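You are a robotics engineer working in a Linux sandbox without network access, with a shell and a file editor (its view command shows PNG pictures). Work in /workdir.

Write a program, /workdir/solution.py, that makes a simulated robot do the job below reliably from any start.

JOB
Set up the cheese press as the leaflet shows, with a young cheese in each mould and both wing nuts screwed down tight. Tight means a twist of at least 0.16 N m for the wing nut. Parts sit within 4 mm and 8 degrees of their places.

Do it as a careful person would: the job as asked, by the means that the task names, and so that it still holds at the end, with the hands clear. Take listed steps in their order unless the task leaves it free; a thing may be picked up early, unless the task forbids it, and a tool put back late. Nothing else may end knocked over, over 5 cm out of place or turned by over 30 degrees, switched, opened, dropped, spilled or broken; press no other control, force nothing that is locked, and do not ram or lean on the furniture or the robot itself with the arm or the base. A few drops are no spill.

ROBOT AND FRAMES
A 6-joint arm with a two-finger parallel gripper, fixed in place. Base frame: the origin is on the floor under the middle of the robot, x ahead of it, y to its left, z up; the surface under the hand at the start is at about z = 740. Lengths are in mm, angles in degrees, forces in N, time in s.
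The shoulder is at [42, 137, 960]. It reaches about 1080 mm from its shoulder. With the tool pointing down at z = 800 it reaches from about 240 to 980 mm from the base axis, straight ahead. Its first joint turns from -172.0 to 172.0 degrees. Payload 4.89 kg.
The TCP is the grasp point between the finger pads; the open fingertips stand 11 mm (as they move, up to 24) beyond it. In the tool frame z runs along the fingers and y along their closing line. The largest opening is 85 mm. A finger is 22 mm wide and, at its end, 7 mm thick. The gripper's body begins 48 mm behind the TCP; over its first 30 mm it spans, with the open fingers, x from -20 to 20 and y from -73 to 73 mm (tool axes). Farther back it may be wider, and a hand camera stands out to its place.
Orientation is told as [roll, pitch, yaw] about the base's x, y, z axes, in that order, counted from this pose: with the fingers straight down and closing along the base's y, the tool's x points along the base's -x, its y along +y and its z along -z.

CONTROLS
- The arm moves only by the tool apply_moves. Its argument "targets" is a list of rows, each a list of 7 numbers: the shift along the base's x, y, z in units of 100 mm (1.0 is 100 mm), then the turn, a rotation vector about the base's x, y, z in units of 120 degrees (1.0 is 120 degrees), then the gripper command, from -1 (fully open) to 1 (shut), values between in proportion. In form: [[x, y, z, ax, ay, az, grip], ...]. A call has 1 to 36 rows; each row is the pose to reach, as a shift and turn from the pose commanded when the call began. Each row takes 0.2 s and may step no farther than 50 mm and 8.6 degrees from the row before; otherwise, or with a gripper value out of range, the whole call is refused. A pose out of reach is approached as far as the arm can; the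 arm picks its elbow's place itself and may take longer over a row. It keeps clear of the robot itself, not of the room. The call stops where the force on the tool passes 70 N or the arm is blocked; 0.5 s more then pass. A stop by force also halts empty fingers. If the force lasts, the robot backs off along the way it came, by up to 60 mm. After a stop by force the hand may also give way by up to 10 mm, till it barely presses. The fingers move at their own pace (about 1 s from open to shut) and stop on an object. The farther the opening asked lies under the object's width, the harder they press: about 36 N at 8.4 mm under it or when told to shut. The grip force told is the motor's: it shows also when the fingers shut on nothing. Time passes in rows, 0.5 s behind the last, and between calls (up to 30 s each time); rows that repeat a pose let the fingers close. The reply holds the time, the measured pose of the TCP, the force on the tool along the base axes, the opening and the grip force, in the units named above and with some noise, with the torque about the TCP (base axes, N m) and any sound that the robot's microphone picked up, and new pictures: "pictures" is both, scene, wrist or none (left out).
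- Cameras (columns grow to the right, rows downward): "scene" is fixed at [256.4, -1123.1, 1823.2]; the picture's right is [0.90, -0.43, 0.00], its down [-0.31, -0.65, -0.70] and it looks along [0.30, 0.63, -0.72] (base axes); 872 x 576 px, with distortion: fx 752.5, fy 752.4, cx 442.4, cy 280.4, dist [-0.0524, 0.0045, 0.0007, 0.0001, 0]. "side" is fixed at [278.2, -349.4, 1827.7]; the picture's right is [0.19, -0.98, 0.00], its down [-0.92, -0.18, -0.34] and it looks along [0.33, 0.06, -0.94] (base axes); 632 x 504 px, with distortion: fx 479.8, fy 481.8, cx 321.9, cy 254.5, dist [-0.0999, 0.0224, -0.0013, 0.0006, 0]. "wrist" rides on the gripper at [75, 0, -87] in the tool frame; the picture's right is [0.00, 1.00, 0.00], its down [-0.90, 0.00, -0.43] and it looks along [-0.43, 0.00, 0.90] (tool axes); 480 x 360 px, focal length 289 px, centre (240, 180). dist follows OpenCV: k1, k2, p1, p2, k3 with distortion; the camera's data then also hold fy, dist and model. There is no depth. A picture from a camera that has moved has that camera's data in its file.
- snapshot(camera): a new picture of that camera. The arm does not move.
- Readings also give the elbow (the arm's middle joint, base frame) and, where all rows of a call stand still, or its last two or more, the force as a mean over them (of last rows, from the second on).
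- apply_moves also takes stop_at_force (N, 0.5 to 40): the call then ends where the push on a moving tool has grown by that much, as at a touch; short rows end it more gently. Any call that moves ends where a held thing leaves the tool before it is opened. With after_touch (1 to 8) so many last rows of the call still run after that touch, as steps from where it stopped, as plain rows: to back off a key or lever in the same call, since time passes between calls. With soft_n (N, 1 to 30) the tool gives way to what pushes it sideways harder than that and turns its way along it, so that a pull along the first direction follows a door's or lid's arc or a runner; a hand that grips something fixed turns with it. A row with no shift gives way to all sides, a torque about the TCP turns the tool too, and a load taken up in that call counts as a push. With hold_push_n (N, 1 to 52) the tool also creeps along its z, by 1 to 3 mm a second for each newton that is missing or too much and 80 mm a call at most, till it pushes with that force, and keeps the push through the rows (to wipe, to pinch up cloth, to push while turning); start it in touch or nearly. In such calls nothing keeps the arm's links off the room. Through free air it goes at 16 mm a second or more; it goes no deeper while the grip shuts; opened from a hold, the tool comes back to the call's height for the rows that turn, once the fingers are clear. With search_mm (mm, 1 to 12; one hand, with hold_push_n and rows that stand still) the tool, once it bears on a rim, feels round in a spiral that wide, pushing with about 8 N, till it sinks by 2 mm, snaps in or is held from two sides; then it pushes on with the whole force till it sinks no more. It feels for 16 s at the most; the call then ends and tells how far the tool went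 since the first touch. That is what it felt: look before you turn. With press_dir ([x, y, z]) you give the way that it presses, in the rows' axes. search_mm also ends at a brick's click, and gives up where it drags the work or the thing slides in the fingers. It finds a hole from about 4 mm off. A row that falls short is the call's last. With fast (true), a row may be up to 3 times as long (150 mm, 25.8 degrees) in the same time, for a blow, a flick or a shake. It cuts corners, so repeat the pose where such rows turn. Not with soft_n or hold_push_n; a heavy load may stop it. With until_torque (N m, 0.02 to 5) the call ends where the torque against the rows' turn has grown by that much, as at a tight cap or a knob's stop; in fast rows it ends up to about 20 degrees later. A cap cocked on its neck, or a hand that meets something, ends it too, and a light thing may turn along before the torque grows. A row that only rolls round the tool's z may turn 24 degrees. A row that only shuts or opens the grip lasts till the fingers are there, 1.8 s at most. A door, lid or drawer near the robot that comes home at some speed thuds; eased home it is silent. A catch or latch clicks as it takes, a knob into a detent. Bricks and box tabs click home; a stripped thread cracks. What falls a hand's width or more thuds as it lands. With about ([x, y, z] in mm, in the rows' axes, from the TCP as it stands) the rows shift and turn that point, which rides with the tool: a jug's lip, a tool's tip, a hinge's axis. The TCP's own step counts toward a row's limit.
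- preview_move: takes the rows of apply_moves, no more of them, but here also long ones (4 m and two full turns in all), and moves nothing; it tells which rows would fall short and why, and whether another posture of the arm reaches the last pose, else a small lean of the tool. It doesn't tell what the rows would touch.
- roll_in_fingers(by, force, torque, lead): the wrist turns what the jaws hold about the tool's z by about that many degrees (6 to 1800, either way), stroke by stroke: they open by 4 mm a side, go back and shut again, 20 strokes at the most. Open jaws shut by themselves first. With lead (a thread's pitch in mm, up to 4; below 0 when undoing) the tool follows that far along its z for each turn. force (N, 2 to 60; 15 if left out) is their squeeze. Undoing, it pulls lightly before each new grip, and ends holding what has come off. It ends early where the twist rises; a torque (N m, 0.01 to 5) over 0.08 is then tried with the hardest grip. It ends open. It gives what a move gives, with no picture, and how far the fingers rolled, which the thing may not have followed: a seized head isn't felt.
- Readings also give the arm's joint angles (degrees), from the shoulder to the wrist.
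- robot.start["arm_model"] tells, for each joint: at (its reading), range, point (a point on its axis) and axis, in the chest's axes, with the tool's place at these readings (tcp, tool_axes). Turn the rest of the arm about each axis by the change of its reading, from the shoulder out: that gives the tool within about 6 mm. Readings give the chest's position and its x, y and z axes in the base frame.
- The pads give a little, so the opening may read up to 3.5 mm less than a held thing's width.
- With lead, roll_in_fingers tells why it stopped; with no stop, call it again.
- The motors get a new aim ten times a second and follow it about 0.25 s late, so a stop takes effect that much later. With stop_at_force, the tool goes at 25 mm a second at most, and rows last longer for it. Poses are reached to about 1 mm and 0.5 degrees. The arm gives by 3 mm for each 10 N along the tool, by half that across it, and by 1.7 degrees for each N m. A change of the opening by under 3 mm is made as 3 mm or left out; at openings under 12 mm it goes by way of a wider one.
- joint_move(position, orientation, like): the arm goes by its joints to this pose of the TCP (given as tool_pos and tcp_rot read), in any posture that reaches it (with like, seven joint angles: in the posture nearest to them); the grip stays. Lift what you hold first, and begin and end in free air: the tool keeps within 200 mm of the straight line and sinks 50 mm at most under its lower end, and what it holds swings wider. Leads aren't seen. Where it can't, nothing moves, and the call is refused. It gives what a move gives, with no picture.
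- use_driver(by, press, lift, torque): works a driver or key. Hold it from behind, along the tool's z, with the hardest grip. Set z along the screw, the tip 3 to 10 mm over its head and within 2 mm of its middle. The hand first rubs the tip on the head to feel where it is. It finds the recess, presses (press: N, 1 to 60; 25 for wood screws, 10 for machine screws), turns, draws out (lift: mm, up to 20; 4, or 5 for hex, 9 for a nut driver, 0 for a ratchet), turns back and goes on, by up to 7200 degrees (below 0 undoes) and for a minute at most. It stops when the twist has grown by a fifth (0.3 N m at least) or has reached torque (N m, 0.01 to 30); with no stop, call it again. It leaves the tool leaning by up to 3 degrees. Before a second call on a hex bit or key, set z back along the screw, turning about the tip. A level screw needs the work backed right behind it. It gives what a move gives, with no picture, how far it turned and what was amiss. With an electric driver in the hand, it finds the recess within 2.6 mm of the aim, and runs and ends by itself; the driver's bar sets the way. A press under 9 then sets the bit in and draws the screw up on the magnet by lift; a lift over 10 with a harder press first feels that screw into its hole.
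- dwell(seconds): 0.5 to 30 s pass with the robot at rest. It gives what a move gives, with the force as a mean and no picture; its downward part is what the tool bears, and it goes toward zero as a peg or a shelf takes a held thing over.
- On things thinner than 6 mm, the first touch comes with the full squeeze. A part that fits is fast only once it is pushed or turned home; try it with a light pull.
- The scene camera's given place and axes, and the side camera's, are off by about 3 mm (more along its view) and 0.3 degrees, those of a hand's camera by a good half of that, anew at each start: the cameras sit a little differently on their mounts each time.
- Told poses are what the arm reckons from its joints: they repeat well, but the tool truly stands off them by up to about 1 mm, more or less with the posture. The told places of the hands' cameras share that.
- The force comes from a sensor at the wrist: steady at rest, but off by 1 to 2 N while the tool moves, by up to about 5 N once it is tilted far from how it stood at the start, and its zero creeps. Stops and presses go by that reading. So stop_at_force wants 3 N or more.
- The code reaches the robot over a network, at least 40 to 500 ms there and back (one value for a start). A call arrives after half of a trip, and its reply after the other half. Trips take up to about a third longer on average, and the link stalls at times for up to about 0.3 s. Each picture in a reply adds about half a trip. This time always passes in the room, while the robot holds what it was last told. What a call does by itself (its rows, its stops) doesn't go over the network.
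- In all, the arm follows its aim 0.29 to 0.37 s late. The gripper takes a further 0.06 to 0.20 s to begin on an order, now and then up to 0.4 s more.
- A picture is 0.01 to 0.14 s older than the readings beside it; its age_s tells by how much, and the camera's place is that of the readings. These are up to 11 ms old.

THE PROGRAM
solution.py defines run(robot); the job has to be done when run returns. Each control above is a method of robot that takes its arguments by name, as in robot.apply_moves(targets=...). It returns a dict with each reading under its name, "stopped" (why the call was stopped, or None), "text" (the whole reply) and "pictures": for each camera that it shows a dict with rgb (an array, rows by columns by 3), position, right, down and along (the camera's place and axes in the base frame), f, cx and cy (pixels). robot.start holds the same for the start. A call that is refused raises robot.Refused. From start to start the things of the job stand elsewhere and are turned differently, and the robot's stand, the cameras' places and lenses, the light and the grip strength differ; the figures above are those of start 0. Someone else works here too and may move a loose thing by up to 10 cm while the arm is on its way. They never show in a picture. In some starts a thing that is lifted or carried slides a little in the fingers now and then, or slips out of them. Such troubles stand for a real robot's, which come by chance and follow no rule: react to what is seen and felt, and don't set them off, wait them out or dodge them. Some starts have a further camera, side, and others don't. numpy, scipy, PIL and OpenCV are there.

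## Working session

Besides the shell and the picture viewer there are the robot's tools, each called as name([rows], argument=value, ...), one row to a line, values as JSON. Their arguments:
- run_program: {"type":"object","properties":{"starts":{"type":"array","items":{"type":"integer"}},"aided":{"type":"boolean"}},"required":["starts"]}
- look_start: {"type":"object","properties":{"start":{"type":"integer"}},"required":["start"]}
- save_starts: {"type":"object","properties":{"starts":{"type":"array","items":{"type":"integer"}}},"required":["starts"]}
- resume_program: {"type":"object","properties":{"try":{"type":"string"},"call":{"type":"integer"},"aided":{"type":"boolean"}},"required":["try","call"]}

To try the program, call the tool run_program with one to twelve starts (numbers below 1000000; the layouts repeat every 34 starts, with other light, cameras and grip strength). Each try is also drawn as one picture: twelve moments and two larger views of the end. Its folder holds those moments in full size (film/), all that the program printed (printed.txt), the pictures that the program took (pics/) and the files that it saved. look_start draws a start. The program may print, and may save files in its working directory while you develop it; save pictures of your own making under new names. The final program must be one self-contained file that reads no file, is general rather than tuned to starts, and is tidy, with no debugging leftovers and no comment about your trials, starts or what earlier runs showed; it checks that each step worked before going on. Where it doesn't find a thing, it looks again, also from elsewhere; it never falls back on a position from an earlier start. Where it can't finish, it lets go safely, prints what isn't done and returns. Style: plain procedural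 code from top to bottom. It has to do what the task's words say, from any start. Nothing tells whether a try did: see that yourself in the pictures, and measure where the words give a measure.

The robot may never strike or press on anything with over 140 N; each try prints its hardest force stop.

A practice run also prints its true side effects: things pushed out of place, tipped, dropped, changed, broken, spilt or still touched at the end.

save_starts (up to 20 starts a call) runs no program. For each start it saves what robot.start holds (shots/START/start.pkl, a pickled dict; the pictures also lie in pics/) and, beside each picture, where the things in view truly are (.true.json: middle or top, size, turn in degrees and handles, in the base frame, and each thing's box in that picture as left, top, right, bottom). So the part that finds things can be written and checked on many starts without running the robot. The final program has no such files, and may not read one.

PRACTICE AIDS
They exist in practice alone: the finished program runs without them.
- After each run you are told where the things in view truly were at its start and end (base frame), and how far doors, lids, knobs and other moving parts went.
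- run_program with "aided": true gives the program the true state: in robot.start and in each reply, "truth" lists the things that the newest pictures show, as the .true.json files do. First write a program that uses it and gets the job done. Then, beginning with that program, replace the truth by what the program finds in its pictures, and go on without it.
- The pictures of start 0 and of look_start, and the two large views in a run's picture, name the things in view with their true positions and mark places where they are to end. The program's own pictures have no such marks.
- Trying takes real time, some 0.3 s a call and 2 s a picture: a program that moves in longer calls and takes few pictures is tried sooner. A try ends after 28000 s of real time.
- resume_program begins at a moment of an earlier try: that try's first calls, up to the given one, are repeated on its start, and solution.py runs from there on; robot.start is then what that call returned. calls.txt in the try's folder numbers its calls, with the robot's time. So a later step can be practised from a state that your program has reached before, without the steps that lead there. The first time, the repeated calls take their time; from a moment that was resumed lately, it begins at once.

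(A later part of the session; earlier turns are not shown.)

```bash
cd /workdir; cat src/e_grips.py src/f_moves.py src/g_stock.py
```

```text
# ---------------------------------------------------------------- choosing grips and places
# For each shape: how deep between the fingers it is held, how much wider they open, how far
# they are told to shut, and its holds as (point, closing direction, width, cost).

GRIPS = {
    "tray": (6.5, 17, 0, [((0, side * 44.3, 13), Y, 3, 0) for side in SIDES]),
    "mould": (13, 14, 55, [((0, 0, 58 + up), None, 60.4, up) for up in (0, 4)]),
    "cheese": (8.5, 14, 48.8, [((0, 0, 32.5), None, 51, 0)]),
    "follower": (10, 16, 0, [((0, 0, 46 + up), None, 28, up) for up in (0, 4)]),
    "bar": (6, 9, 0, [((x, 0, 9), Y, 36, abs(x) / 3) for x in range(-120, 121, 40)]),
    "spring": (9, 14, 14, [((0, 0, 23 + up), None, 20, up) for up in (0, 4)]),
    "wing nut": (9.5, 12, 0, [((0, 0, 17.7), X, 44, 0), ((0, 0, 9), Z, 19, 25)]),
}
RIM_GRIP = (5, 14, 0, [(29.2 * out + 66 * Z, out, 3.5, 0) for out in circle(1, 0)])
HOVER = 65.0


def fingertip_height(tool, width):
    """How far the lowest corner of the fingertips is above the table."""
    return tool.p[2] - world.table - abs(tool.R[2]) @ [11, width / 2 + 7, fingertip(width)]


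def grips(part, tilts, leans=(0,), yaw_step=10, kind=None):
    """The ways to take the part with the tool at these tilts and the fingers at these slopes."""
    depth, extra, shut, holds = kind or GRIPS[part.shape.name]
    for point, direction, width, cost in holds:
        if direction is not None:
            closing = part.R @ direction
            yaws = [heading(closing) + 90 * side for side in SIDES if abs(closing[2]) < 0.6]
        elif abs(part.R[2, 2]) < 0.9:
            yaws = [heading(part.R[:, 2]) + yaw for yaw in (0, 180)]
        else:
            yaws = heading(part.p - world.shoulder) + np.arange(0, 360, yaw_step)
        spot = part.p + part.R @ point
        for yaw, tilt, lean in product(yaws, tilts, leans):
            R, sine = hand_turn(yaw, tilt, lean), np.sin(np.radians(tilt))
            beyond = fingertip(width) - (depth if abs(tilt) < 40 else min(depth, 7))
            p = spot - R @ [6 * sine * (spot[2] < world.table + 20), 0, beyond]
            p[2] += max(0, 0.5 - fingertip_height(pose(p, R), width))
            yield Record(tool=pose(p, R), point=np.array(point), width=width, opening=width + extra, shut=shut,
                         cost=cost + 0.4 * abs(tilt) + 3 * abs(lean), tilt=tilt, release=part.R)


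def pose_costs(tools, balls, parts):
    """What speaks against coming straight down to each pose; infinite where it cannot be done."""
    stances = np.array([stance(tool) for tool in tools])
    gaps, bends = np.full(len(tools), 30.0), np.full(len(tools), 180.0)
    for height in (0, HOVER, HOVER / 2):
        lifted = stances + [0, 0, height, 0, 0, 0]
        arm = arm_at(lifted)
        gaps[~arm.reached], bends = 0, np.minimum(bends, arm.bend)
        hopeful = gaps > 0.5
        gaps[hopeful] = np.minimum(gaps[hopeful], clearance(lifted[hopeful], balls, parts))
    costs = 150 / (abs(gaps) + 2) + 0.6 * np.maximum(0, 35 - bends) + 2 * abs(stances[:, 5] - stance(world.aim)[5])
    return np.where(gaps > 0.5, costs, np.inf)


def best_grip(part, options, limit=np.inf):
    """The easiest of the grips over which the camera has the part in sight. After a mishap
    chance has a say, so that the same grip is not tried over and over."""
    options = list(options)
    costs = np.array([grip.cost for grip in options], float)
    for opening in {grip.opening for grip in options}:
        group = [k for k, grip in enumerate(options) if grip.opening == opening]
        costs[group] += pose_costs([options[k].tool for k in group], hand_balls(opening), others(part))
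    for k in np.argsort(costs + world.chance.uniform(0, 5 * world.mishaps, len(costs))):
        eye = compose(options[k].tool, world.mount).p + HOVER * Z
        if costs[k] < limit and not hidden(middle(part)[None], eye, others(part))[0]:
            return options[k]
    return None


def plain_grip(part):
    """The grip from straight above with which an upright part goes onto the press."""
    return best_grip(part, (g for g in grips(part, [0]) if g.cost == 0 and upright(part)), 55)


def righting_grip(part):
    """A grip from which the wrist can stand the part up, or so nearly that it settles on its
    base. A part on its head is laid on its side first."""
    targets = [90] if tilt_of(part.R) > 150 else [0, 12, 24, 32] if part.shape is NUT else [0, 12, 24]
    options = []
    for grip, target, side in product(grips(part, (-60, -45, -30, -15, 0, 15, 30, 35)), targets, SIDES):
        swing = turn(unit(grip.tool.R[:, 1] * [1, 1, 0]), side * (tilt_of(part.R) - target))
        place = make_part(part.shape, part.p, swing @ part.R)
        after = compose(place, compose(inverse(part), grip.tool))
        if (abs(tilt_of(place.R) - target) < 3 and fingertip_height(after, grip.width) > 0
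                and -62 < np.degrees(np.arctan2(-after.R[2, 0], -after.R[2, 2])) < 37):
            options.append(Record(**{**vars(grip), "release": place.R, "cost": grip.cost + 0.6 * target}))
    return best_grip(part, options, 35 + min((grip.cost for grip in options), default=0))


def levelling_touch(nut):
    """A pose in which the fingertips' edges bear on both wings of a lying nut."""
    spot = np.array([*(nut.p + 19 * nut.R[:, 2])[:2], world.table + 6])
    options = []
    for side, tilt in product(SIDES, (0, 15, 30)):
        R = hand_turn(heading(nut.R[:, 2]) + 90 - 90 * side, side * tilt)
        options.append(Record(tool=pose(spot - R @ [11 * side, 0, fingertip(26)], R), width=26, opening=26, cost=tilt))
    return best_grip(nut, options)


def settled(place):
    """How a part comes to rest that is let go in this pose: if it leans, it tips back about its foot."""
    R = stood_up(place.R) if tilt_of(place.R) < 40 else place.R
    foot = place.shape.corners[(place.shape.corners @ place.R[2]).argmin()]
    return make_part(place.shape, place.p + place.R @ foot + R @ (place.shape.middle - foot), R)


def next_grip(part):
    return plain_grip(part) if upright(part) else righting_grip(part)


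def fetching_grip(part):
    """Any grip that reaches the part, be it far away or hemmed in; at worst one with the very
    fingertips, or on a mould's near wall."""
    tilts, leans = [*range(-70, -40, 2), *range(-40, 37, 4)], (0, -5, 5, -10, 10)
    grip = best_grip(part, grips(part, tilts, (0,) if part.shape.round else leans, 2), 90)
    if grip is None and part.shape is MOULD and upright(part):
        grip = best_grip(part, grips(part, tilts, (-25, 25), kind=RIM_GRIP))
    return grip or best_grip(part, grips(part, tilts, leans, 3, (4.5, *GRIPS[part.shape.name][1:])))


def free_place(part, R):
    """Where to set the held part down, turned like R but for its yaw, so that it is easy to
    take again: a pose on the stretch of table over which the parts were found."""
    spots = level_grid(world.slate.p + 20 * Z, 20, 25).reshape(-1, 3)
    spots = spots[(spots[:, :2] @ world.area[:, :2].T + world.area[:, 2]).max(1) < -15]
    room = distance_to(others(part), spots, 110)
    far = np.maximum(0, abs(length((spots - world.shoulder)[:, :2]) - 570) - 130)
    ranking = 0.06 * length(spots - part.p) + 0.3 * far - room
    balls = np.vstack([hand_balls(world.grip.opening), load_balls(part, world.grasp) + [0, 0, 0, 2.5]])
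    for limit, spot in product((22, 45), spots[np.argsort(ranking)[:60]]):
        places = [make_part(part.shape, spot, turn(Z, yaw) @ R) for yaw in range(0, 360, 15)]
        costs = pose_costs([compose(place, inverse(world.grasp)) for place in places], balls, others(part))
        for k in np.argsort(costs)[:4]:
            if costs[k] < limit and next_grip(settled(places[k])):
                return places[k]
    raise RuntimeError(f"no free place for the {part.shape.name}")


# ---------------------------------------------------------------- moving and looking
# world.aim is the pose last commanded, world.tool the pose last measured.

def note(reading):
    """Keeps what the robot tells. What it holds rides along."""
    world.reading, world.width = reading, reading["opening"]
    R = Rotation.from_euler("xyz", reading["tcp_rot"], degrees=True).as_matrix()
    world.tool = pose(reading["tool_pos"], R @ TOOL_DOWN)
    if world.held:
        set_pose(world.held, compose(world.tool, world.grasp))


def send(steps, **options):
    """One call, its rows given as (shift, turn) from the aim. True if it ran to its end."""
    grip = 1 - 2 * min(world.opening, OPEN) / OPEN
    note(world.robot.apply_moves(
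        targets=[[*map(float, (*shift / 100, *spin / 120, grip))] for shift, spin in steps], **options))
    shift, spin = steps[-1]
    world.aim = pose(world.aim.p + shift, turn(spin, 1) @ world.aim.R)
    if world.reading["stopped"] or "hold_push_n" in options:
        world.aim = world.tool
    return not world.reading["stopped"]


def follow(poses, **options):
    """Runs the tool through the poses, a row for each. True if nothing stopped it."""
    while poses:
        steps = [(a.p - world.aim.p, rotvec(a.R @ world.aim.R.T)) for a in poses[:36]]
        count = next((k for k, (_, spin) in enumerate(steps) if length(spin) > 168), len(steps))
        if not send(steps[:count], **options):
            return False
        poses = poses[count:]
    return True


def set_grip(opening):
    world.opening = opening
    send([(0 * Z, 0 * Z)] * 2)


def holds():
    return world.reading["finger_force"] > 1.5 and -min(4, world.grip.width / 2) < world.width - world.grip.width < 4


def check_load():
    if world.held and not holds():
        lost, world.held = world.held, None
        lost.known, world.focus = False, middle(lost)
        raise RuntimeError(f"the {lost.shape.name} has left the fingers")


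def go_by(corners):
    stances = np.vstack([np.vstack([leg(a, b), b]) for a, b in zip(corners, corners[1:]) if a is not b])
    arrived = follow([pose(s[:3], R) for s, R in zip(stances, arm_at(stances).R)])
    check_load()
    if not arrived:
        raise RuntimeError(f"the arm was held up ({world.reading['stopped']})")


def rise(height=HOVER):
    """Straight up, as far as the arm reaches."""
    tries = stance(world.aim) + np.linspace(height, 0, 12)[:, None] * [0, 0, 1, 0, 0, 0]
    go_by([tries[-1], tries[arm_at(tries).reached.argmax()]])


def find_way(goal):
    balls = hand_balls(max(world.width, world.opening))
    if world.held:
        balls = np.vstack([balls, load_balls(world.held, world.grasp)])
    return plan_path(world.aim, goal, balls, others(world.held))


def travel(goal):
    corners = find_way(goal)
    if corners is None:
        raise RuntimeError("no free way for the arm")
    go_by(corners)
    drift = rotvec(world.tool.R @ world.aim.R.T)
    world.aim = pose(world.aim.p + 0.3 * (world.tool.p - world.aim.p), turn(drift, 0.3) @ world.aim.R)


def lower(point, marks, force=4):
    """Straight down to the point, slowly near the marked heights, till the first touch.
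    Returns how far above the point it ended."""
    heights = [world.aim.p[2]] * 2
    while heights[-1] > point[2]:
        near = any(abs(heights[-1] - mark - 2) < 6 for mark in marks)
        heights.append(max(point[2], heights[-1] - (1.4 if near else 4.8)))
    follow([pose([*point[:2], z], world.aim.R) for z in heights], stop_at_force=force)
    check_load()
    return world.tool.p[2] - point[2]


def look():
    return make_view(world.robot.snapshot(camera="wrist")["pictures"]["wrist"], world.tool, world.width)


def look_from(point, yaws, distance):
    """Pictures of the point from about these sides, as far as the arm can get there."""
    views = []
    for yaw in yaws:
        for swivel, tilt, farther in product((0, -25, 25), (0, 15, 30), (0, 50, 110)):
            R = hand_turn(yaw + swivel, tilt)
            sight = turn(Y, 5) @ world.mount.R[:, 2]
            tool = pose(point - R @ (world.mount.p + (distance + farther) * sight), R)
            if np.isfinite(pose_costs([tool], hand_balls(OPEN), others(world.held))[0]) and find_way(tool):
                travel(tool)
                views.append(look())
                break
    return views


def look_around(point, spread, distance):
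    """Pictures of the point from the robot's side and from left and right, the nearest first."""
    swivels = np.array([-spread, 0, spread]) * (1 if stance(world.aim)[5] > 0 else -1)
    return look_from(point, heading(point - world.shoulder) + swivels, distance)


# ---------------------------------------------------------------- finding the things

def overview(spots, swivel=0):
    """Pictures from high above these places on the table."""
    views = []
    for spot in spots:
        reach = np.array([*spot, world.table + 390]) - world.shoulder
        reach[:2] *= min(1, 785 / length(reach[:2]))
        travel(pose(world.shoulder + reach, hand_turn(swivel)))
        views.append(look())
    return views


def survey(swivel):
    """Pictures of the whole table, in two rows about the press."""
    centre = world.slate.p[1] if world.slate.known else world.aim.p[1] / 2
    spots = [(420, -290), (420, 0), (420, 290), (680, 270), (680, 0), (680, -270)]
    return overview([(x - abs(swivel), centre + y) for x, y in spots], swivel)


def missing():
    return [part for part in world.parts if not part.known]


def move_press(before):
    """What sits on the slate goes where the slate has gone."""
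    if world.slate.R[:, 0] @ before.R[:, 0] < 0:
        world.slate.R = world.slate.R @ turn(Z, 180)
    for part in world.parts:
        if part.placed:
            set_pose(part, compose(world.slate, compose(inverse(before), part)))


def take_stock(views, centre, radius, toppled):
    """Forgets the things that the pictures contradict and looks for all that are missing."""
    before = pose(world.slate.p, world.slate.R)
    for part in others(world.held):
        if not part.placed and part.shape is not LEAFLET and support(part, views, unseen=1) < 0.5:
            part.known = fit_on_table(part, views) > 0.55
    for shape in SHAPES:
        wanted = [part for part in missing() if part.shape is shape]
        rests = shape.rests if toppled else shape.rests[:1]
        for part, found in zip(wanted, detect(shape, views, centre, radius, rests, len(wanted)) if wanted else ()):
            set_pose(part, found)
            part.known = True
    move_press(before)


def search_table(views=()):
    """Surveys the table, again from other sides while something is missing. The leaflet is
    only in the way, so the job can do without it."""
    for swivel in (0, 30, -30):
        views = list(views[-6:]) + survey(swivel)
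        if world.wood is None:
            world.wood = table_colour(views)
        for toppled in (False, True):
            if missing():
                take_stock(views, np.array([700, world.aim.p[1] + 270]), 800, toppled)
        if not missing():
            break
    names = [part.shape.name for part in missing() if part.shape is not LEAFLET]
    if names:
        raise RuntimeError("not found: " + ", ".join(names))
    return views


def find_everything():
    """Finds the slate, then the parts about it, and notes how far the table reaches at least."""
    glance = overview([(400, world.aim.p[1] / 2)])
    for found in detect(SLATE, glance, np.array([700, world.aim.p[1]]), 600, [UPRIGHT]):
        set_pose(world.slate, found)
        world.slate.known = True
    search_table()
    corners = np.vstack(solid_corners(others()))
    world.wall = max(corners[:, 0].max() + 25, max(part.p[0] for part in others()) + 110)
    world.area = ConvexHull([part.p[:2] for part in others() if part.shape is not LEAFLET]).equations


def feel_height():
    """Touches the slate between its rods, which tells the height of the table."""
    point = world.slate.p + (26 + fingertip(0)) * Z
    tools = [pose(point + HOVER * Z, hand_turn(heading(world.slate.R[:, 0]) + side * 90)) for side in SIDES]
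    world.opening = 0
    travel(tools[pose_costs(tools, hand_balls(0), others()).argmin()])
    if fit_on_table(world.slate, [look()]) < 0.5:
        raise RuntimeError("the slate is not where it was")
    change = lower(point - 12 * Z, [point[2]]) - 12
    touched = world.reading["stopped"]
    rise()
    if not touched:
        raise RuntimeError("the slate was not felt")
    world.table += change
    for part in world.parts:
        part.p[2] += change


def gauge_rods():
    """Measures the rods from several sides, and with them how the camera sits on the hand."""
    slate, before = world.slate, pose(world.slate.p, world.slate.R)
    world.opening, world.focus = OPEN, slate.p
    tips = [slate.p + slate.R @ [side * ROD_X, 0, ROD_TOP - 25] for side in SIDES]
    views = [view for tip in tips for view in look_around(tip, 100, 195)]
    slate.R, slate.p[2] = stood_up(slate.R), world.table
    fit_on_table(slate, views)
    if fit(slate, views, (2, 2, 0, 0.15, 0.15, 1), mount_leeway=(1.5, 1.5, 1.5, 0.3, 0.3, 0.3)) < 0.5:
        raise RuntimeError("the slate is not where it was")
    move_press(before)
```

```bash
cd /workdir; cat src/h_handling.py src/i_press.py src/j_run.py
```

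```text
# ---------------------------------------------------------------- taking and putting

def confirm(part, views):
    """Refines the place of a part that is in view. A lying one may have rolled or tipped."""
    guesses = [pose(part.p, part.R)]
    if abs(part.R[2, 2]) < 0.9:
        yaw = turn(Z, heading(part.R[:, 2]) + 90)
        guesses += [make_part(part.shape, middle(part), yaw @ R) for R in part.shape.rests if abs(R[2, 2]) < 0.9]
    fits = [(0.5, guesses[0])]
    for guess in guesses:
        set_pose(part, guess)
        fits.append((fit_on_table(part, views, reaches=(12, 8, 5, 3, 2, 1.5)), pose(part.p, part.R)))
    seen, best = max(fits, key=lambda f: f[0])
    set_pose(part, best)
    if seen <= 0.5:
        raise RuntimeError(f"the {part.shape.name} is not where it was")


def see_grasp(view, leeway):
    """Refines how the held part sits in the fingers, and returns the picture's support."""
    seen = fit(world.held, [view], leeway, world.tool.R, (3, 2, 1.5) if max(leeway) < 2 else (16, 10, 6, 3, 2, 1.5))
    world.grasp = compose(inverse(world.tool), world.held)
    return seen


def check_grasp(view):
    """Notices if the held part has slid or swung in the fingers."""
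    part, grasp = world.held, world.grasp
    sag = 1.0 if part.shape is TRAY else 0.1
    tries = [(see_grasp(view, (0.1, 0.1, 0.1, sag, 0.3, 0.2)), world.grasp)]
    if tries[0][0] < world.grasp_support - 0.08:
        for drop in (0, 4, 8):
            set_pose(part, shifted(compose(world.tool, grasp), -drop * Z))
            tries.append((see_grasp(view, (3, 0.2, 3, sag, 5, 0.5)) - 0.03, world.grasp))
        world.grasp_support, world.grasp = max(tries, key=lambda t: t[0])
        set_pose(part, compose(world.tool, world.grasp))


def squeeze(part, grip):
    """Shuts the fingers on the part; on a cheese just so far that they carry it."""
    opening = grip.shut
    set_grip(opening)
    while part.shape is CHEESE and world.reading["finger_force"] < 3 and opening > grip.shut - 3:
        opening -= np.clip((4.5 - world.reading["finger_force"]) / 3.3, 0.4, 0.8)
        set_grip(opening + 6)
        set_grip(opening)


def between_fingers(part, point):
    """The part's pose once the fingers have drawn this point of it to their middle and set it square."""
    closing, spot = world.tool.R[:, 1], part.p + part.R @ point
    R = turn(unit(np.cross(closing, Z)), 90 - angle_between(closing, Z)) @ part.R
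    return pose(spot - closing * (closing @ (spot - world.tool.p)) - R @ point, R)


def aim_at(part, grip):
    """Brings the hand over the part by sight. Returns the pose to come down to."""
    if grip is None:
        raise RuntimeError(f"no way to grip the {part.shape.name}")
    world.focus, world.grip, world.opening = middle(part), grip, grip.opening
    hold, rest = compose(inverse(part), grip.tool), part.R[2]
    views = []
    if part.shape is BAR:
        across = heading(part.R[:, 0]) + 90
        views = look_from(middle(part), [across if np.cos(np.radians(across)) > 0 else across + 180], 230)
    travel(shifted(grip.tool, HOVER * Z))
    views.append(look())
    confirm(part, views)
    if angle_between(part.R[2], rest) > 5:
        raise RuntimeError(f"the {part.shape.name} has rolled over")
    goal = compose(part, hold)
    if not np.isfinite(pose_costs([goal], hand_balls(grip.opening - 2), others(part))[0]):
        raise RuntimeError(f"no room to grip the {part.shape.name}")
    travel(shifted(goal, 45 * Z))
    return goal, views[:-1]


def take(part, grip):
    """Comes down on the part, grips it and lifts it."""
    goal, views = aim_at(part, grip)
    if lower(goal.p, [goal.p[2] - 4], force=5) > 2.5:
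        raise RuntimeError(f"the fingers met something at the {part.shape.name}")
    before = middle(part)
    views.append(look())
    fit_on_table(part, views, 1.5)
    if support(part, views, unseen=1) < 0.35 or length(middle(part) - before) > 3:
        raise RuntimeError(f"the {part.shape.name} has shifted")
    squeeze(part, grip)
    if not holds():
        raise RuntimeError(f"the {part.shape.name} was not gripped")
    world.held, world.rest = part, stood_up(part.R) if upright(part) else part.R
    set_pose(part, between_fingers(part, grip.point))
    world.grasp_support = see_grasp(look(), (0.2 if part.shape is BAR else 1, 0.5, 0.1, 0.3 if upright(part) else 6, 0.3, 1))
    rise(30)


def level_wings(nut):
    """A nut that has rolled onto one wing gives no hold, so both are pressed onto the table."""
    goal, _ = aim_at(nut, levelling_touch(nut))
    lower(goal.p, [goal.p[2] + 8, goal.p[2]])
    rise()
    confirm(nut, [look()])


def tool_for(place):
    """The tool's pose that brings the held part to a place."""
    return compose(place, inverse(world.grasp))


def bring_over(place, height):
    """Carries the held part to so high above a place, and looks how it then sits in the fingers."""
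    travel(shifted(tool_for(place), (height + 25) * Z))
    world.focus, view = place.p, look()
    check_grasp(view)
    return view


def let_go():
    world.held = None
    set_grip(world.grip.opening)
    rise()


def put_down(R):
    """Sets the held part down at a free place, turned like R but for its yaw."""
    part = world.held
    place = free_place(part, R)
    bring_over(place, 0)
    goal = tool_for(place)
    travel(shifted(goal, 15 * Z))
    if lower(goal.p - 1.2 * Z, [goal.p[2]]) > 5:
        raise RuntimeError(f"something is in the way of the {part.shape.name}")
    let_go()
    set_pose(part, settled(place))
    if not upright(part):
        note(world.robot.dwell(seconds=4))
    confirm(part, [look()])


def make_ready(part):
    """Fetches the part nearer and stands it up, till it can be taken from straight above."""
    for _ in range(5):
        if plain_grip(part):
            return
        if part.shape is NUT and abs(part.R[2, 0]) > 0.2 and levelling_touch(part):
            level_wings(part)
        take(part, next_grip(part) or fetching_grip(part))
        put_down(world.grip.release)
    raise RuntimeError(f"the {part.shape.name} cannot be made ready")


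# ---------------------------------------------------------------- building the press
# For each shape: the heights of its underside, over that of the thing it goes on, at which
# it comes to rest and at which it enters.

SEATS = {"tray": (26, 32.5), "mould": (4, 10.4), "cheese": (4, 70), "follower": (44, 70),
         "bar": (130, ROD_TOP), "spring": (146, ROD_TOP), "wing nut": (186.5, ROD_TOP)}
NUT_SEATED, PITCH = 178.0, 1.45
TIGHT = 0.25


def seat_point(part, base, offset):
    """Where the part's underside comes to rest, and how far above that it enters."""
    rest, entry = SEATS[part.shape.name]
    return base.p + base.R @ [offset, 0, rest], entry - rest


def seat_turn(part, base, offset):
    """Of the turns in which the held part fits, the one that suits the arm best."""
    point, _ = seat_point(part, base, offset)
    if part.shape is NUT:
        return stood_up(hand_turn(heading(point - world.shoulder) + 90) @ world.grasp.R)
    if part.shape.round:
        turns = [turn(Z, yaw) @ stood_up(part.R) for yaw in range(0, 360, 10)]
    else:
        turns = [turn(Z, heading(base.R[:, 0]) + yaw) for yaw in (0, 180)]
    sunk = 45 * Z * (part.shape is CHEESE)
    costs = pose_costs([tool_for(pose(point + sunk, R)) for R in turns], hand_balls(world.grip.opening),
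                       [other for other in others(part) if other is not base or base.shape is not MOULD])
    if not np.isfinite(costs).any():
        raise RuntimeError(f"no room to put the {part.shape.name} in")
    return turns[costs.argmin()]


def check_base(base, view):
    if support(world.slate, [view], unseen=1) < 0.35:
        raise RuntimeError("the slate is not where it was")
    if base is not world.slate:
        fit(base, [view], (0.4, 0.4, 0, 0, 0, 0 if base.shape.round else 0.2), reaches=(2, 1.5))


def insert(part, base, offset, R):
    """Lowers the held part into its seat, feeling for the way in if it lands on a rim.
    Returns whether it got there."""
    point, entry = seat_point(part, base, offset)
    check_base(base, bring_over(pose(point, R), entry))
    point, entry = seat_point(part, base, offset)
    travel(shifted(tool_for(pose(point, R)), (entry + 12) * Z))
    goal = point - world.tool.R @ world.grasp.p
    marks = [goal[2], goal[2] + entry]
    if base.shape is MOULD:
        goal[2] = max(goal[2], base.p[2] + 72 + fingertip(world.grip.width))
    slack = 20 if part.shape is SPRING else 2.5
    if lower(goal, marks) > slack and part.shape is not CHEESE:
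        send([(0 * Z, 0 * Z)] * 5, hold_push_n=3, search_mm=3)
        check_load()
    return world.tool.p[2] - goal[2] < slack


def spin(degrees, step, sink=0.0, **options):
    """Turns the tool about the upright, clockwise if below 0. True if nothing stopped it."""
    count = int(np.ceil(abs(degrees) / step))
    return send([(-sink * k / count * Z, degrees * k / count * Z) for k in range(1, count + 1)], **options)


def start_thread():
    """Turns the held nut on under a light push, and tries with a light pull if it has taken."""
    spin(-240, 20, hold_push_n=3)
    follow([world.aim] * 2)
    height, pushing = world.tool.p[2], world.reading["contact_force"][2]
    follow([shifted(world.aim, 2.5 * Z)] * 3)
    taken = world.tool.p[2] - height < 1.2 and world.reading["contact_force"][2] < pushing - 2
    follow([shifted(world.aim, -2.5 * Z)])
    check_load()
    return taken


def cheese_shows(mould, view):
    """Whether the inside of the mould is yellower than its wall."""
    away = unit((mould.p - camera(view).p) * [1, 1, 0])
    inside, wall = (np.median(sample(tone(view), project(view, mould.p + points[None]))[0], axis=0) for points in
                    (circle(6, 44) + 8 * away, circle(3, 45) * [0.3, 0.3, 1] - 30 * away))
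    return inside[1] > wall[1] + 0.03


def check_seated(part, base, offset):
    """Looks whether the part sits in its place, and notes where exactly."""
    point, _ = seat_point(part, base, offset)
    view = look()
    if part.shape is CHEESE:
        part.p = point
        seated = cheese_shows(base, view)
    else:
        views = [view] + (look_from(point, [heading(point - world.shoulder)], 200) if part.shape is TRAY else [])
        part.p, part.R = point, stood_up(part.R)
        seen = fit(part, views, (1.5, 1.5, 1.5, 1, 1, 0 if part.shape.round else 2))
        seated = seen > 0.4 and length(part.p - point) < 3.5 and tilt_of(part.R) < 6
        if seated and part.shape in (TRAY, MOULD):
            part.p[2], part.R = point[2], stood_up(part.R)
            fit(part, views, (1.5, 1.5, 0, 0, 0, 0 if part.shape.round else 1), reaches=(3, 2, 1.5))
    if not seated:
        raise RuntimeError(f"the {part.shape.name} does not sit in its place")
    part.placed = True


def put_in(part, base, offset):
    """One step of the leaflet: the part goes onto the base, so far along it from its middle."""
    make_ready(part)
    take(part, plain_grip(part))
    for _ in range(3):
        if insert(part, base, offset, seat_turn(part, base, offset)) and (part.shape is not NUT or start_thread()):
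            let_go()
            return check_seated(part, base, offset)
        rise(max(20, base.p[2] + SEATS[part.shape.name][1] + 15 - part.p[2]))
    raise RuntimeError(f"the {part.shape.name} does not go in")


def twist():
    """The torque against turning clockwise, as the middle one of three readings."""
    readings = []
    for _ in range(3):
        note(world.robot.dwell(seconds=0.5))
        readings.append(world.reading["torque"][2])
    return float(np.median(readings))


def turn_nut(nut, degrees, step, **options):
    """Turns the gripped nut clockwise, following its thread. True if the torque stayed low."""
    before = world.tool.R
    free = spin(-degrees, step, PITCH * degrees / 360, **options)
    turned = (30 - heading((world.tool.R @ before.T)[:, 0])) % 360 - 30
    nut.R = turn(Z, -turned) @ nut.R
    nut.p[2] = max(nut.p[2] - PITCH * turned / 360, world.slate.p[2] + NUT_SEATED)
    return free


def screw_down(nut):
    """Grips the nut by its hub and runs it down by half turns, then tightens it by degrees."""
    world.focus = nut.p
    world.grip = Record(width=18, opening=55)
    world.opening = world.grip.opening
    reach = (fingertip(18) + 4) * Z
    tools = [pose(nut.p + reach, hand_turn(heading(nut.R[:, 0]) + yaw)) for yaw in (0, 180)]
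    tool = min(tools, key=lambda t: abs(stance(t)[5] + 1.4))
    travel(shifted(tool, 45 * Z))
    if lower(tool.p, [], force=5) > 2.5:
        raise RuntimeError("the fingers met something at the wing nut")
    for _ in range(24):
        idle = world.reading["torque"][2]
        set_grip(0)
        if not holds():
            raise RuntimeError("the wing nut was not gripped")
        room = 140 - np.degrees(stance(world.aim)[5])
        if not turn_nut(nut, min(180, room), 8, until_torque=0.11):
            for _ in range(10):
                torque = twist() - idle
                if torque >= TIGHT:
                    let_go()
                    return check_screwed_down(nut, torque)
                turn_nut(nut, 3, 3)
        set_grip(world.grip.opening)
        back = np.clip(np.degrees(stance(world.aim)[5]) + 170, 0, 359) // 180 * 180
        if back:
            spin(back, 23)
    raise RuntimeError("the wing nut does not get tight")


def check_screwed_down(nut, torque):
    views = look_around(nut.p + 8 * Z, 60, 180)
    fit(nut, views, (0.5, 0.5, 3, 0, 0, 20), reaches=(10, 6, 3, 2, 1.5))
    gap = nut.p[2] - world.slate.p[2] - NUT_SEATED
    if gap > 3:
        raise RuntimeError(f"the wing nut is stuck {gap:.0f} mm above its spring")
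    print(f"wing nut tightened to {torque:.2f} N m")


# ---------------------------------------------------------------- the job

def recover():
    """After a mishap: gets clear, looks where things are now, and puts down what is held."""
    if not world.held:
        set_grip(max(world.grip.opening, world.width))
    rise()
    if not world.held:
        world.opening = OPEN
    if world.area is not None:
        spot = np.array([*world.focus[:2], world.table + 20])
        take_stock(look_around(spot, 60, 340), spot, 260, toppled=True)
        if any(part.shape is not LEAFLET for part in missing()):
            search_table()
    if world.held:
        put_down(world.rest)


def insist(action, *arguments):
    """Does one step, and tries it anew after each mishap."""
    for world.mishaps in range(6):
        try:
            if world.mishaps:
                recover()
            return action(*arguments)
        except RuntimeError as error:
            print(f"Trouble: {error}.")
    raise RuntimeError("too many mishaps")


def withdraw():
    """Sets down what is still held and takes the hand up and away."""
    if world.held:
        try:
            put_down(world.rest)
        except RuntimeError:
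            pass
    if world.held:
        lower(world.aim.p - (middle(world.held)[2] - world.table) * Z, [])
    let_go()
    overview([(420, world.aim.p[1] / 2)])


def begin(robot):
    start = robot.start
    world.robot, world.held, world.wood, world.area = robot, None, None, None
    note(start)
    world.aim, world.focus, world.opening = world.tool, world.tool.p, OPEN
    world.grip = Record(width=OPEN, opening=OPEN)
    world.shoulder = np.add(start["chest position"], start["arm_model"]["point"][0])
    world.table, world.wall = 740.0, np.inf
    world.mishaps, world.chance = 0, np.random.default_rng(0)
    picture = start["pictures"]["wrist"]
    eye = pose(picture["position"], np.transpose([picture[axis] for axis in ("right", "down", "along")]))
    world.mount = compose(inverse(world.tool), eye)
    world.mount.R = Rotation.from_matrix(world.mount.R).as_matrix()
    world.parts = [make_part(shape, 0 * Z, np.eye(3)) for shape in SHAPES + SHAPES[4:]]
    for part in world.parts:
        part.known = False
    world.slate = world.parts[0]


def run(robot):
    begin(robot)
    slate = world.slate
    (tray,), moulds, cheeses, followers, (bar,), springs, nuts = (
        [part for part in world.parts if part.shape is shape]
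        for shape in (TRAY, MOULD, CHEESE, FOLLOWER, BAR, SPRING, NUT))
    steps = [("find the parts", find_everything), ("feel the slate", feel_height), ("measure the rods", gauge_rods)]
    steps += [("bring the parts within reach", make_ready, part) for part in world.parts[2:]]
    steps += [("put the tray on the slate", put_in, tray, slate, 0)]
    steps += [("stand a mould in the tray", put_in, m, tray, side * SEAT_X) for m, side in zip(moulds, SIDES)]
    steps += [("put a cheese in a mould", put_in, c, m, 0) for c, m in zip(cheeses, moulds)]
    steps += [("set a follower on a cheese", put_in, f, m, 0) for f, m in zip(followers, moulds)]
    steps += [("measure the rods", gauge_rods), ("lay the bar on the followers", put_in, bar, slate, 0)]
    steps += [("slip a spring over a rod", put_in, s, slate, side * ROD_X) for s, side in zip(springs, SIDES)]
    steps += [("start a wing nut on a rod", put_in, n, slate, side * ROD_X) for n, side in zip(nuts, SIDES)]
    steps += [("screw a wing nut down tight", screw_down, nut) for nut in nuts]
    try:
        while steps:
            insist(*steps[0][1:])
            steps.pop(0)
        print("The press is set up.")
    except (RuntimeError, robot.Refused) as error:
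        print(f"Gave up: {error}. Not done: {'; '.join(dict.fromkeys(step[0] for step in steps))}.")
    try:
        withdraw()
    except (RuntimeError, robot.Refused) as error:
        print(f"The hand could not withdraw: {error}.")
```

```bash
cd /workdir; cat dev/debug.py dev/lib.py dev/ed.py dev/t10.py dev/t11.py dev/build.sh; cat dev/mock.py; ls runs | tail -40
```

```text
# ================================================================ development only
import pickle as _pk, time as _time, traceback as _tb
_D = Record(log=None, looks=[], truth=None, calls=0, t0=_time.process_time())
def _say(*a):
    if _D.log is None: _D.log = open("log.txt", "w")
    _D.log.write(" ".join(map(str, a)) + "\n"); _D.log.flush()
def _r(v, n=1): return np.round(np.asarray(v, float), n).tolist()
def _true(part):
    c = [t for t in (_D.truth or []) if t["name"].split()[-1] == part.shape.name.split()[-1]]
    if not c: return ""
    t = min(c, key=lambda t: length(np.array(t["centre"]) - middle(part)))
    e = f"err {_r(middle(part) - t['centre'])} tilt {angle_between(part.R[:, 2], Z):.1f}/{t['tilt']}"
    if not part.shape.round: e += f" dyaw {(heading(part.R[:, 0]) - t['yaw'] + 90) % 180 - 90:.1f}"
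    return e
class _Spy:
    def __init__(s, r): s.r, s.start, s.Refused = r, r.start, r.Refused
    def __getattr__(s, name):
        def call(**k):
            r = getattr(s.r, name)(**k); _D.calls += 1
            if name == "snapshot":
                _D.truth = r.get("truth")
                _D.looks.append(dict(call=_D.calls, tool=(world.tool.p, world.tool.R), width=world.width, truth=_D.truth, table=world.table,
                    mount=(world.mount.p, world.mount.R), held=[p is world.held for p in world.parts], f=r["pictures"]["wrist"]["f"],
                    parts=[(p.shape.name, p.p.copy(), p.R, p.known, p.placed) for p in world.parts]))
                _pk.dump(_D.looks, open("looks.pkl", "wb")); _say(f"    {_D.calls} LOOK {len(_D.looks) - 1}")
            else:
                extra = [l for l in r["text"].split("\n") if l.split(":")[0] not in ("time_s", "tool_pos", "tcp_rot", "contact_force", "mean force", "torque", "opening", "finger_force", "joint angles", "elbow", "chest position", "chest axes", "joints allow a turn about the tool's z of", "truth")]
                _say(f"    {_D.calls} t{r['time_s']} n{len(k.get('targets', []))}", *[f"{a[:5]}={b}" for a, b in k.items() if a != "targets"], r["tool_pos"], r["tcp_rot"], "F", r["contact_force"], "T", r["torque"][2], "w", r["opening"], r["finger_force"], " | ".join(extra)[:230])
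            return r
        return call
def _wrap(name, show):
    f = globals()[name]
    def g(*a, **k):
        out = f(*a, **k); _say(" ", name, show(out, *a, **k)); return out
    globals()[name] = g
def _trace(name):
    f = globals()[name]
    def g(*a, **k):
        _say(name, *[x.shape.name if hasattr(x, "known") else f"tilt{x.tilt} c{x.cost:.0f}" if hasattr(x, "tilt") else "" for x in a], f"cpu {_time.process_time() - _D.t0:.0f}")
        try: return f(*a, **k)
        except RuntimeError as e:
            _say("!!", name, e); raise
    globals()[name] = g
_fit, _detect = fit, detect
def fit(part, views, leeway, *a, **k):
    m, R = middle(part), part.R; s = _fit(part, views, leeway, *a, **k)
    if any(part is p for p in world.parts):
        _say(f"  fit {part.shape.name} v{len(views)} {list(leeway)} s={s:.2f} moved {_r(middle(part) - m)} {_r(rotvec(part.R @ R.T))} at {_r(part.p)}", _true(part))
    return s
_wrap("detect", lambda out, shape, *a, **k: f"{shape.name} {[(_r(p.p), round(heading(p.R[:, 0])), round(angle_between(p.R[:, 2], Z))) for p in out]}")
_wrap("gauge_rods", lambda out: f"mount {_r(world.mount.p, 2)} {_r(rotvec(world.mount.R), 2)} table {world.table:.1f} wall {world.wall:.0f}")
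_wrap("check_grasp", lambda out, v: f"support {support(world.held, [v]):.2f}/{world.grasp_support:.2f} grasp {_r(world.grasp.p)} {_true(world.held)}")
_wrap("check_base", lambda out, b, v: f"slate support {support(world.slate, [v], 1):.2f}")
_wrap("lower", lambda out, *a, **k: f"short {out:.1f}")
_wrap("start_thread", lambda out: out)
_wrap("cheese_shows", lambda out, *a: out)
for _n in "put_in take put_down insert screw_down recover search_table find_everything feel_height check_seated".split(): _trace(_n)
_run = run
def run(robot):
    try: _run(_Spy(robot))
    except Exception:
        print(_tb.format_exc()[-900:])
    print(f"sim {world.reading['time_s']} cpu {_time.process_time() - _D.t0:.0f}")
import sys,glob,pickle,json,time,numpy as np,cv2,types
np.set_printoptions(precision=2,suppress=True,linewidth=200)
src=''.join(open(f).read() for f in sorted(glob.glob('/workdir/src/[a-y]_*.py')))
open('/tmp/sol.py','w').write(src)
sys.path.insert(0,'/tmp'); sys.path.insert(0,'/workdir/dev')
from sol import *
import sol
from reach import truth
SH={'slate':SLATE,'leaflet':LEAFLET,'tray':TRAY,'bar':BAR,'mould':MOULD,'cheese':CHEESE,'follower':FOLLOWER,'spring':SPRING,'nut':NUT}
def reset():
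    world.table=740.; world.parts=[]; world.wood=None; world.held=None; world.mishaps=0; world.chance=np.random.default_rng(0)
    world.mount=pose([75,0,-87],np.array([[0,1,0],[-.9026,0,-.4305],[-.4305,0,.9026]]).T)
def lv(f):
    w=pickle.load(open(f,'rb')); return make_view(w,pose(w['tool_pos'],w['R']),w['opening'])
def tparts(T):
    out=[]
    for t in T:
        s=SH[t['name'].split()[-1]]; out.append(make_part(s,t['centre'],turn(Z,t['yaw']+90*(s is LEAFLET))@turn(X,t['tilt'])))
    return out
def draw(view,parts,zoom=None,size=480):
    im=np.ascontiguousarray(view.rgb[:,:,::-1]).astype(np.uint8); A=np.array([[2,0,.5],[0,2,.5]],float); sz=(960,720)
    if zoom is not None:
        uv=project(view,zoom.p+zoom.shape.corners@zoom.R.T); uv=np.clip(uv,0,[480,360]); m=(uv.min(0)+uv.max(0))/2; h=(uv.max(0)-uv.min(0)).max()/2+10; s=size/2/h
        A=np.array([[s,0,size/2-m[0]*s],[0,s,size/2-m[1]*s]]); sz=(size,size)
    im=cv2.warpAffine(im,A,sz,flags=cv2.INTER_CUBIC)
    for p in parts:
        for m in edge_matches(p,[view],2):
            uv=m.target-m.normals*m.offset[:,None]
            for q,ok in zip(uv*A[0,0]+A[:,2],m.found&(abs(m.offset)<1.1)):
                cv2.circle(im,(int(round(q[0])),int(round(q[1]))),1,(0,255,0) if ok else (0,0,255),-1)
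    return im
def sheet(ims,k,f='/workdir/dev/v.png'):
    ims=list(ims)
    while len(ims)%k: ims.append(ims[0]*0)
    cv2.imwrite(f,np.vstack([np.hstack(ims[i:i+k]) for i in range(0,len(ims),k)]))
def tparts(T):
    out=[]
    for t in T:
        s=SH[t['name'].split()[-1]]; out.append(make_part(s,t['centre'],turn(Z,t['yaw']+90*(s is LEAFLET))@turn(X,t['tilt'])))
    return out
def survey_views(s,pat='x_s?.pkl'):
    V=[lv(f) for f in sorted(glob.glob(f'/workdir/runs/009_start{s}/'+pat))]
    return V
STARTS=[1,2,4,8,9,13,17,18,20,22,28,30]
def fitted(s):
    P,m=pickle.load(open(f'/workdir/dev/fit{s}.pkl','rb')); return [Record(shape=[x for x in SH.values() if x.name==n][0],p=p,R=R,placed=False,known=True) for n,p,R in P],m
BYNAME={s.name:s for s in SHAPES}
_L={}
def looks(run):
    if run not in _L: _L[run]=pickle.load(open(f'/workdir/runs/{run}/looks.pkl','rb'))
    return _L[run]
def state(run,k):
    L=looks(run)[k]; world.table=L['table']; world.mount=pose(*L['mount']); world.shoulder=np.array([60,0,960.])
    world.parts=[Record(shape=BYNAME[n],p=p.copy(),R=R,known=kn,placed=pl) for n,p,R,kn,pl in L['parts']]; world.slate=world.parts[0]
    world.held=next((p for p,h in zip(world.parts,L['held']) if h),None); world.tool=pose(*L['tool']); world.width=L['width']
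    if world.held: world.grasp=compose(inverse(world.tool),world.held)
    return L
def rview(run,k):
    L=looks(run)[k]; F=sorted(glob.glob(f'/workdir/runs/{run}/pics/*_wrist.png'))[1:]
    return make_view(dict(rgb=cv2.imread(F[k])[:,:,::-1],f=L['f'],cx=240,cy=180),pose(*L['tool']),L['width'])
def label(im,t): cv2.putText(im,str(t),(4,16),0,.55,(0,255,255),2); return im
def sub(f,*pairs):
    f='/workdir/'+f; s=open(f).read()
    for a,b in zip(pairs[::2],pairs[1::2]):
        assert s.count(a)==1,(f,a,s.count(a)); s=s.replace(a,b)
    open(f,'w').write(s)
def func(f,name,new):
    """replace a whole top-level function"""
    import re
    f='/workdir/'+f; s=open(f).read(); a=s.index(f'def {name}(')
    m=re.search(r'\n\n\n(?=\S)',s[a:]); b=a+m.start() if m else len(s.rstrip())
    s=s[:a]+new.strip('\n')+s[b:] if new.strip() else s[:a]+s[b:].lstrip('\n')
    open(f,'w').write(s)
from lib import *
ims=[]
for a in sys.argv[1:]:
    if '_' in a: run=a; continue
    k=int(a); reset(); state(run,k); v=rview(run,k); P=[world.held] if world.held else [min(others(),key=lambda p:length(middle(p)-world.tool.p))]
    ims.append(label(draw(v,P,zoom=P[0],size=320),run[4:]+' '+a))
sheet(ims,4)
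from lib import *
import re
for run in ['015_start7','015_start24','015_start33','015_start5']:
    L=open(f'/workdir/runs/{run}/log.txt').read().split('\n')
    for i,l in enumerate(L):
        if l.startswith('!! put_down'):
            k=int(L[i-2].split()[-1]); reset(); state(run,k-1); held=world.held; idx=[p is held for p in world.parts].index(True); R=held.R
            S=state(run,k); nut=world.parts[idx]; v=rview(run,k); world.wood=None
            t=min([t for t in S['truth'] if 'nut' in t['name']],key=lambda t:length(t['centre']-middle(nut)))
            g=settled(make_part(NUT,middle(nut),R)); out=[]
            for reaches in ((8,5,3,2,1.5),(12,8,5,3,2,1.5),(16,12,8,5,3,2,1.5)):
                set_pose(nut,g); s=fit_on_table(nut,[v],4,reaches); out.append(f'{s:.2f} e{length((middle(nut)-t["centre"])[:2]):.1f}')
            nut.known=False; t0=time.time(); f=detect(NUT,[v],middle(g),40,[UPRIGHT]); 
            print(run,k,(middle(g)-t['centre'])[:2],out,[f'{support(x,[v]):.2f} e{length((middle(x)-t["centre"])[:2]):.1f}' for x in f],f'{time.time()-t0:.1f}')
#!/bin/bash
cd /workdir; cat src/[a-y]_*.py > solution.py; [ "$1" = d ] && cat dev/debug.py >> solution.py; [ -n "$2" ] && cat "$2" >> solution.py; python3 -m pyflakes solution.py 2>/dev/null; python3 -c "import ast;ast.parse(open('solution.py').read())"; wc -l solution.py
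from lib import *
class Rob:
    class Refused(Exception): pass
    def __init__(s,n):
        s.start=pickle.load(open(f'/workdir/shots/{n}/start.pkl','rb')); s.p=np.array(s.start['tool_pos'],float); s.R=Rotation.from_euler('xyz',s.start['tcp_rot'],degrees=True).as_matrix()@TOOL_DOWN; s.t=0; s.w=85; s.pics=0; s.calls=0
    def rd(s,stop=None):
        w=max(s.w,world.grip.width if s.w<world.grip.width<80 else 0)
        return dict(tool_pos=s.p,tcp_rot=Rotation.from_matrix(s.R@TOOL_DOWN).as_euler('xyz',degrees=True),opening=w,finger_force=5,stopped=stop,contact_force=[0,0,0],torque=[0,0,0])
    def dwell(s,seconds): s.t+=seconds; return s.rd()
    def apply_moves(s,targets,**k):
        T=np.array(targets); assert len(T)<=36; q,Q=s.p,s.R
        for r in T:
            p=s.p+r[:3]*100; R=turn(r[3:6]*120,1)@s.R; a=rotvec(R@Q.T)
            assert length(p-q)<=50,length(p-q)
            assert length(a)<=8.6 or (length(a)<=24 and abs(unit(a)@R[:,2])>.99),length(a)
            assert arm_at(stance(pose(p,R))[None]).reached[0],(p,np.degrees(stance(pose(p,R))[3:]))
            q,Q=p,R
        s.p,s.R=q,Q; s.w=(1-T[-1,6])*42.5; s.t+=.2*len(T)+.7; s.calls+=1
        return s.rd()
def mock(n):
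    r=Rob(n); T=truth(n); log=[]
    def fe():
        P=tparts(T)
        if not any(p.shape is LEAFLET for p in P):
            P.append(make_part(LEAFLET,[max(887,P[0].p[0]+270),P[0].p[1]-370],turn(Z,-8)))
            while distance_to([P[-1]],np.vstack(solid_corners(P[:-1])),50).min()<15: P[-1].p[0]+=10
        for w in world.parts:
            k=[i for i,p in enumerate(P) if p.shape is w.shape][0]; set_pose(w,P.pop(k)); w.known=True
        sol.survey(0)
        world.wall=np.vstack(solid_corners(others()))[:,0].max()+25
        world.area=ConvexHull([p.p[:2] for p in others() if p.shape is not LEAFLET]).equations
    def look(): r.pics+=1; return None
    def cs(part,base,off):
        part.p=seat_point(part,base,off)[0]; part.placed=True
    def ins(action,*a):
        t=time.time()
        try: action(*a)
        except RuntimeError as e:
            if action is sol.feel_height and 'felt' in str(e): return
            log.append(f'!!{action.__name__} {a[0].shape.name if a else ""}: {e}'); world.held=None
        if time.time()-t>8: log.append(f'[{time.time()-t:.0f}s]')
    def tk(part,grip):
        if grip and (grip.tilt or grip.cost or clearance(stance(grip.tool)[None],hand_balls(grip.opening),others(part))[0]<5): log.append(f'{part.shape.name[-4:]}:{grip.tilt}>{tilt_of(grip.release):.0f}/w{grip.width:.0f}/c{grip.cost:.0f}/g{clearance(stance(grip.tool)[None],hand_balls(grip.opening),others(part))[0]:.0f}')
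        TK(part,grip)
    sol.see_grasp=lambda *a:setattr(world,'grasp',compose(inverse(world.tool),world.held)) or 1; sol.find_everything=fe; sol.look=look; sol.fit=lambda *a,**k:1; sol.support=lambda *a,**k:1; sol.check_seated=cs; sol.insist=ins; sol.take=tk
    sol.start_thread=lambda: sol.spin(-240,20); sol.screw_down=lambda n:None; sol.print=lambda *a:None
    t=time.time(); sol.run(r); print(n,f'sim {r.t:.0f}s calls {r.calls} pics {r.pics} cpu {time.time()-t:.0f}',' '.join(log),flush=True)
def why(st,b,parts):
    a=arm_at(st[None]); c=np.vstack([a.balls[0],st[:3]+b[:,:3]@a.R[0].T]); r=np.r_[a.radii,b[:,3]]
    if not a.reached[0]: return f'unreached bend {a.bend[0]:.0f} {np.degrees(st[3:]).round()}'
    L=[(c[:,2]-740-r+15*(r<8),'table'),(world.wall-c[:,0]-r,'wall')]+[(distance_to([o],c,90)-r,o.shape.name) for o in parts]
    d,n=min(L,key=lambda l:l[0].min()); return f'{d.min():.0f} {n} ball{d.argmin()}'
PP=sol.plan_path
def pp(start,goal,balls,parts):
    c=PP(start,goal,balls,parts)
    if c is None and os.environ.get('V'):
        a,b=stance(start),stance(goal); print('  from',a[:3].round(),np.degrees(a[3:]).round(),why(a,balls,parts),'to',b[:3].round(),np.degrees(b[3:]).round(),why(b,balls,parts))
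        for h in 740+np.array([150,210,270,340,440]):
            cs=[a,raised(a,h),raised(b,h),b]; path=np.vstack([np.linspace(c,d,20) for c,d in zip(cs,cs[1:])]); g=clearance(path,balls,parts); k=g.argmin(); print('     ',h,k,path[k,:3].round(),why(path[k],balls,parts))
        os.environ['V']=os.environ['V'][1:]
    return c
import os
sol.plan_path=pp
TK=sol.take
for n in map(int,sys.argv[1:]): mock(n)
010_start14
010_start2
010_start24
010_start33
011_start0
012_start0
013_start0
013_start10
013_start14
013_start2
013_start3
013_start33
013_start5
013_start7
014_start14
014_start33
014_start7
015_start24
015_start33
015_start5
015_start7
016_start24
016_start33
016_start5
016_start7
017_start14
017_start24
017_start33
017_start7
018_start30
019_start34
019_start42
019_start45
019_start47
019_start51
019_start52
019_start56
019_start63
019_start64
019_start65
```

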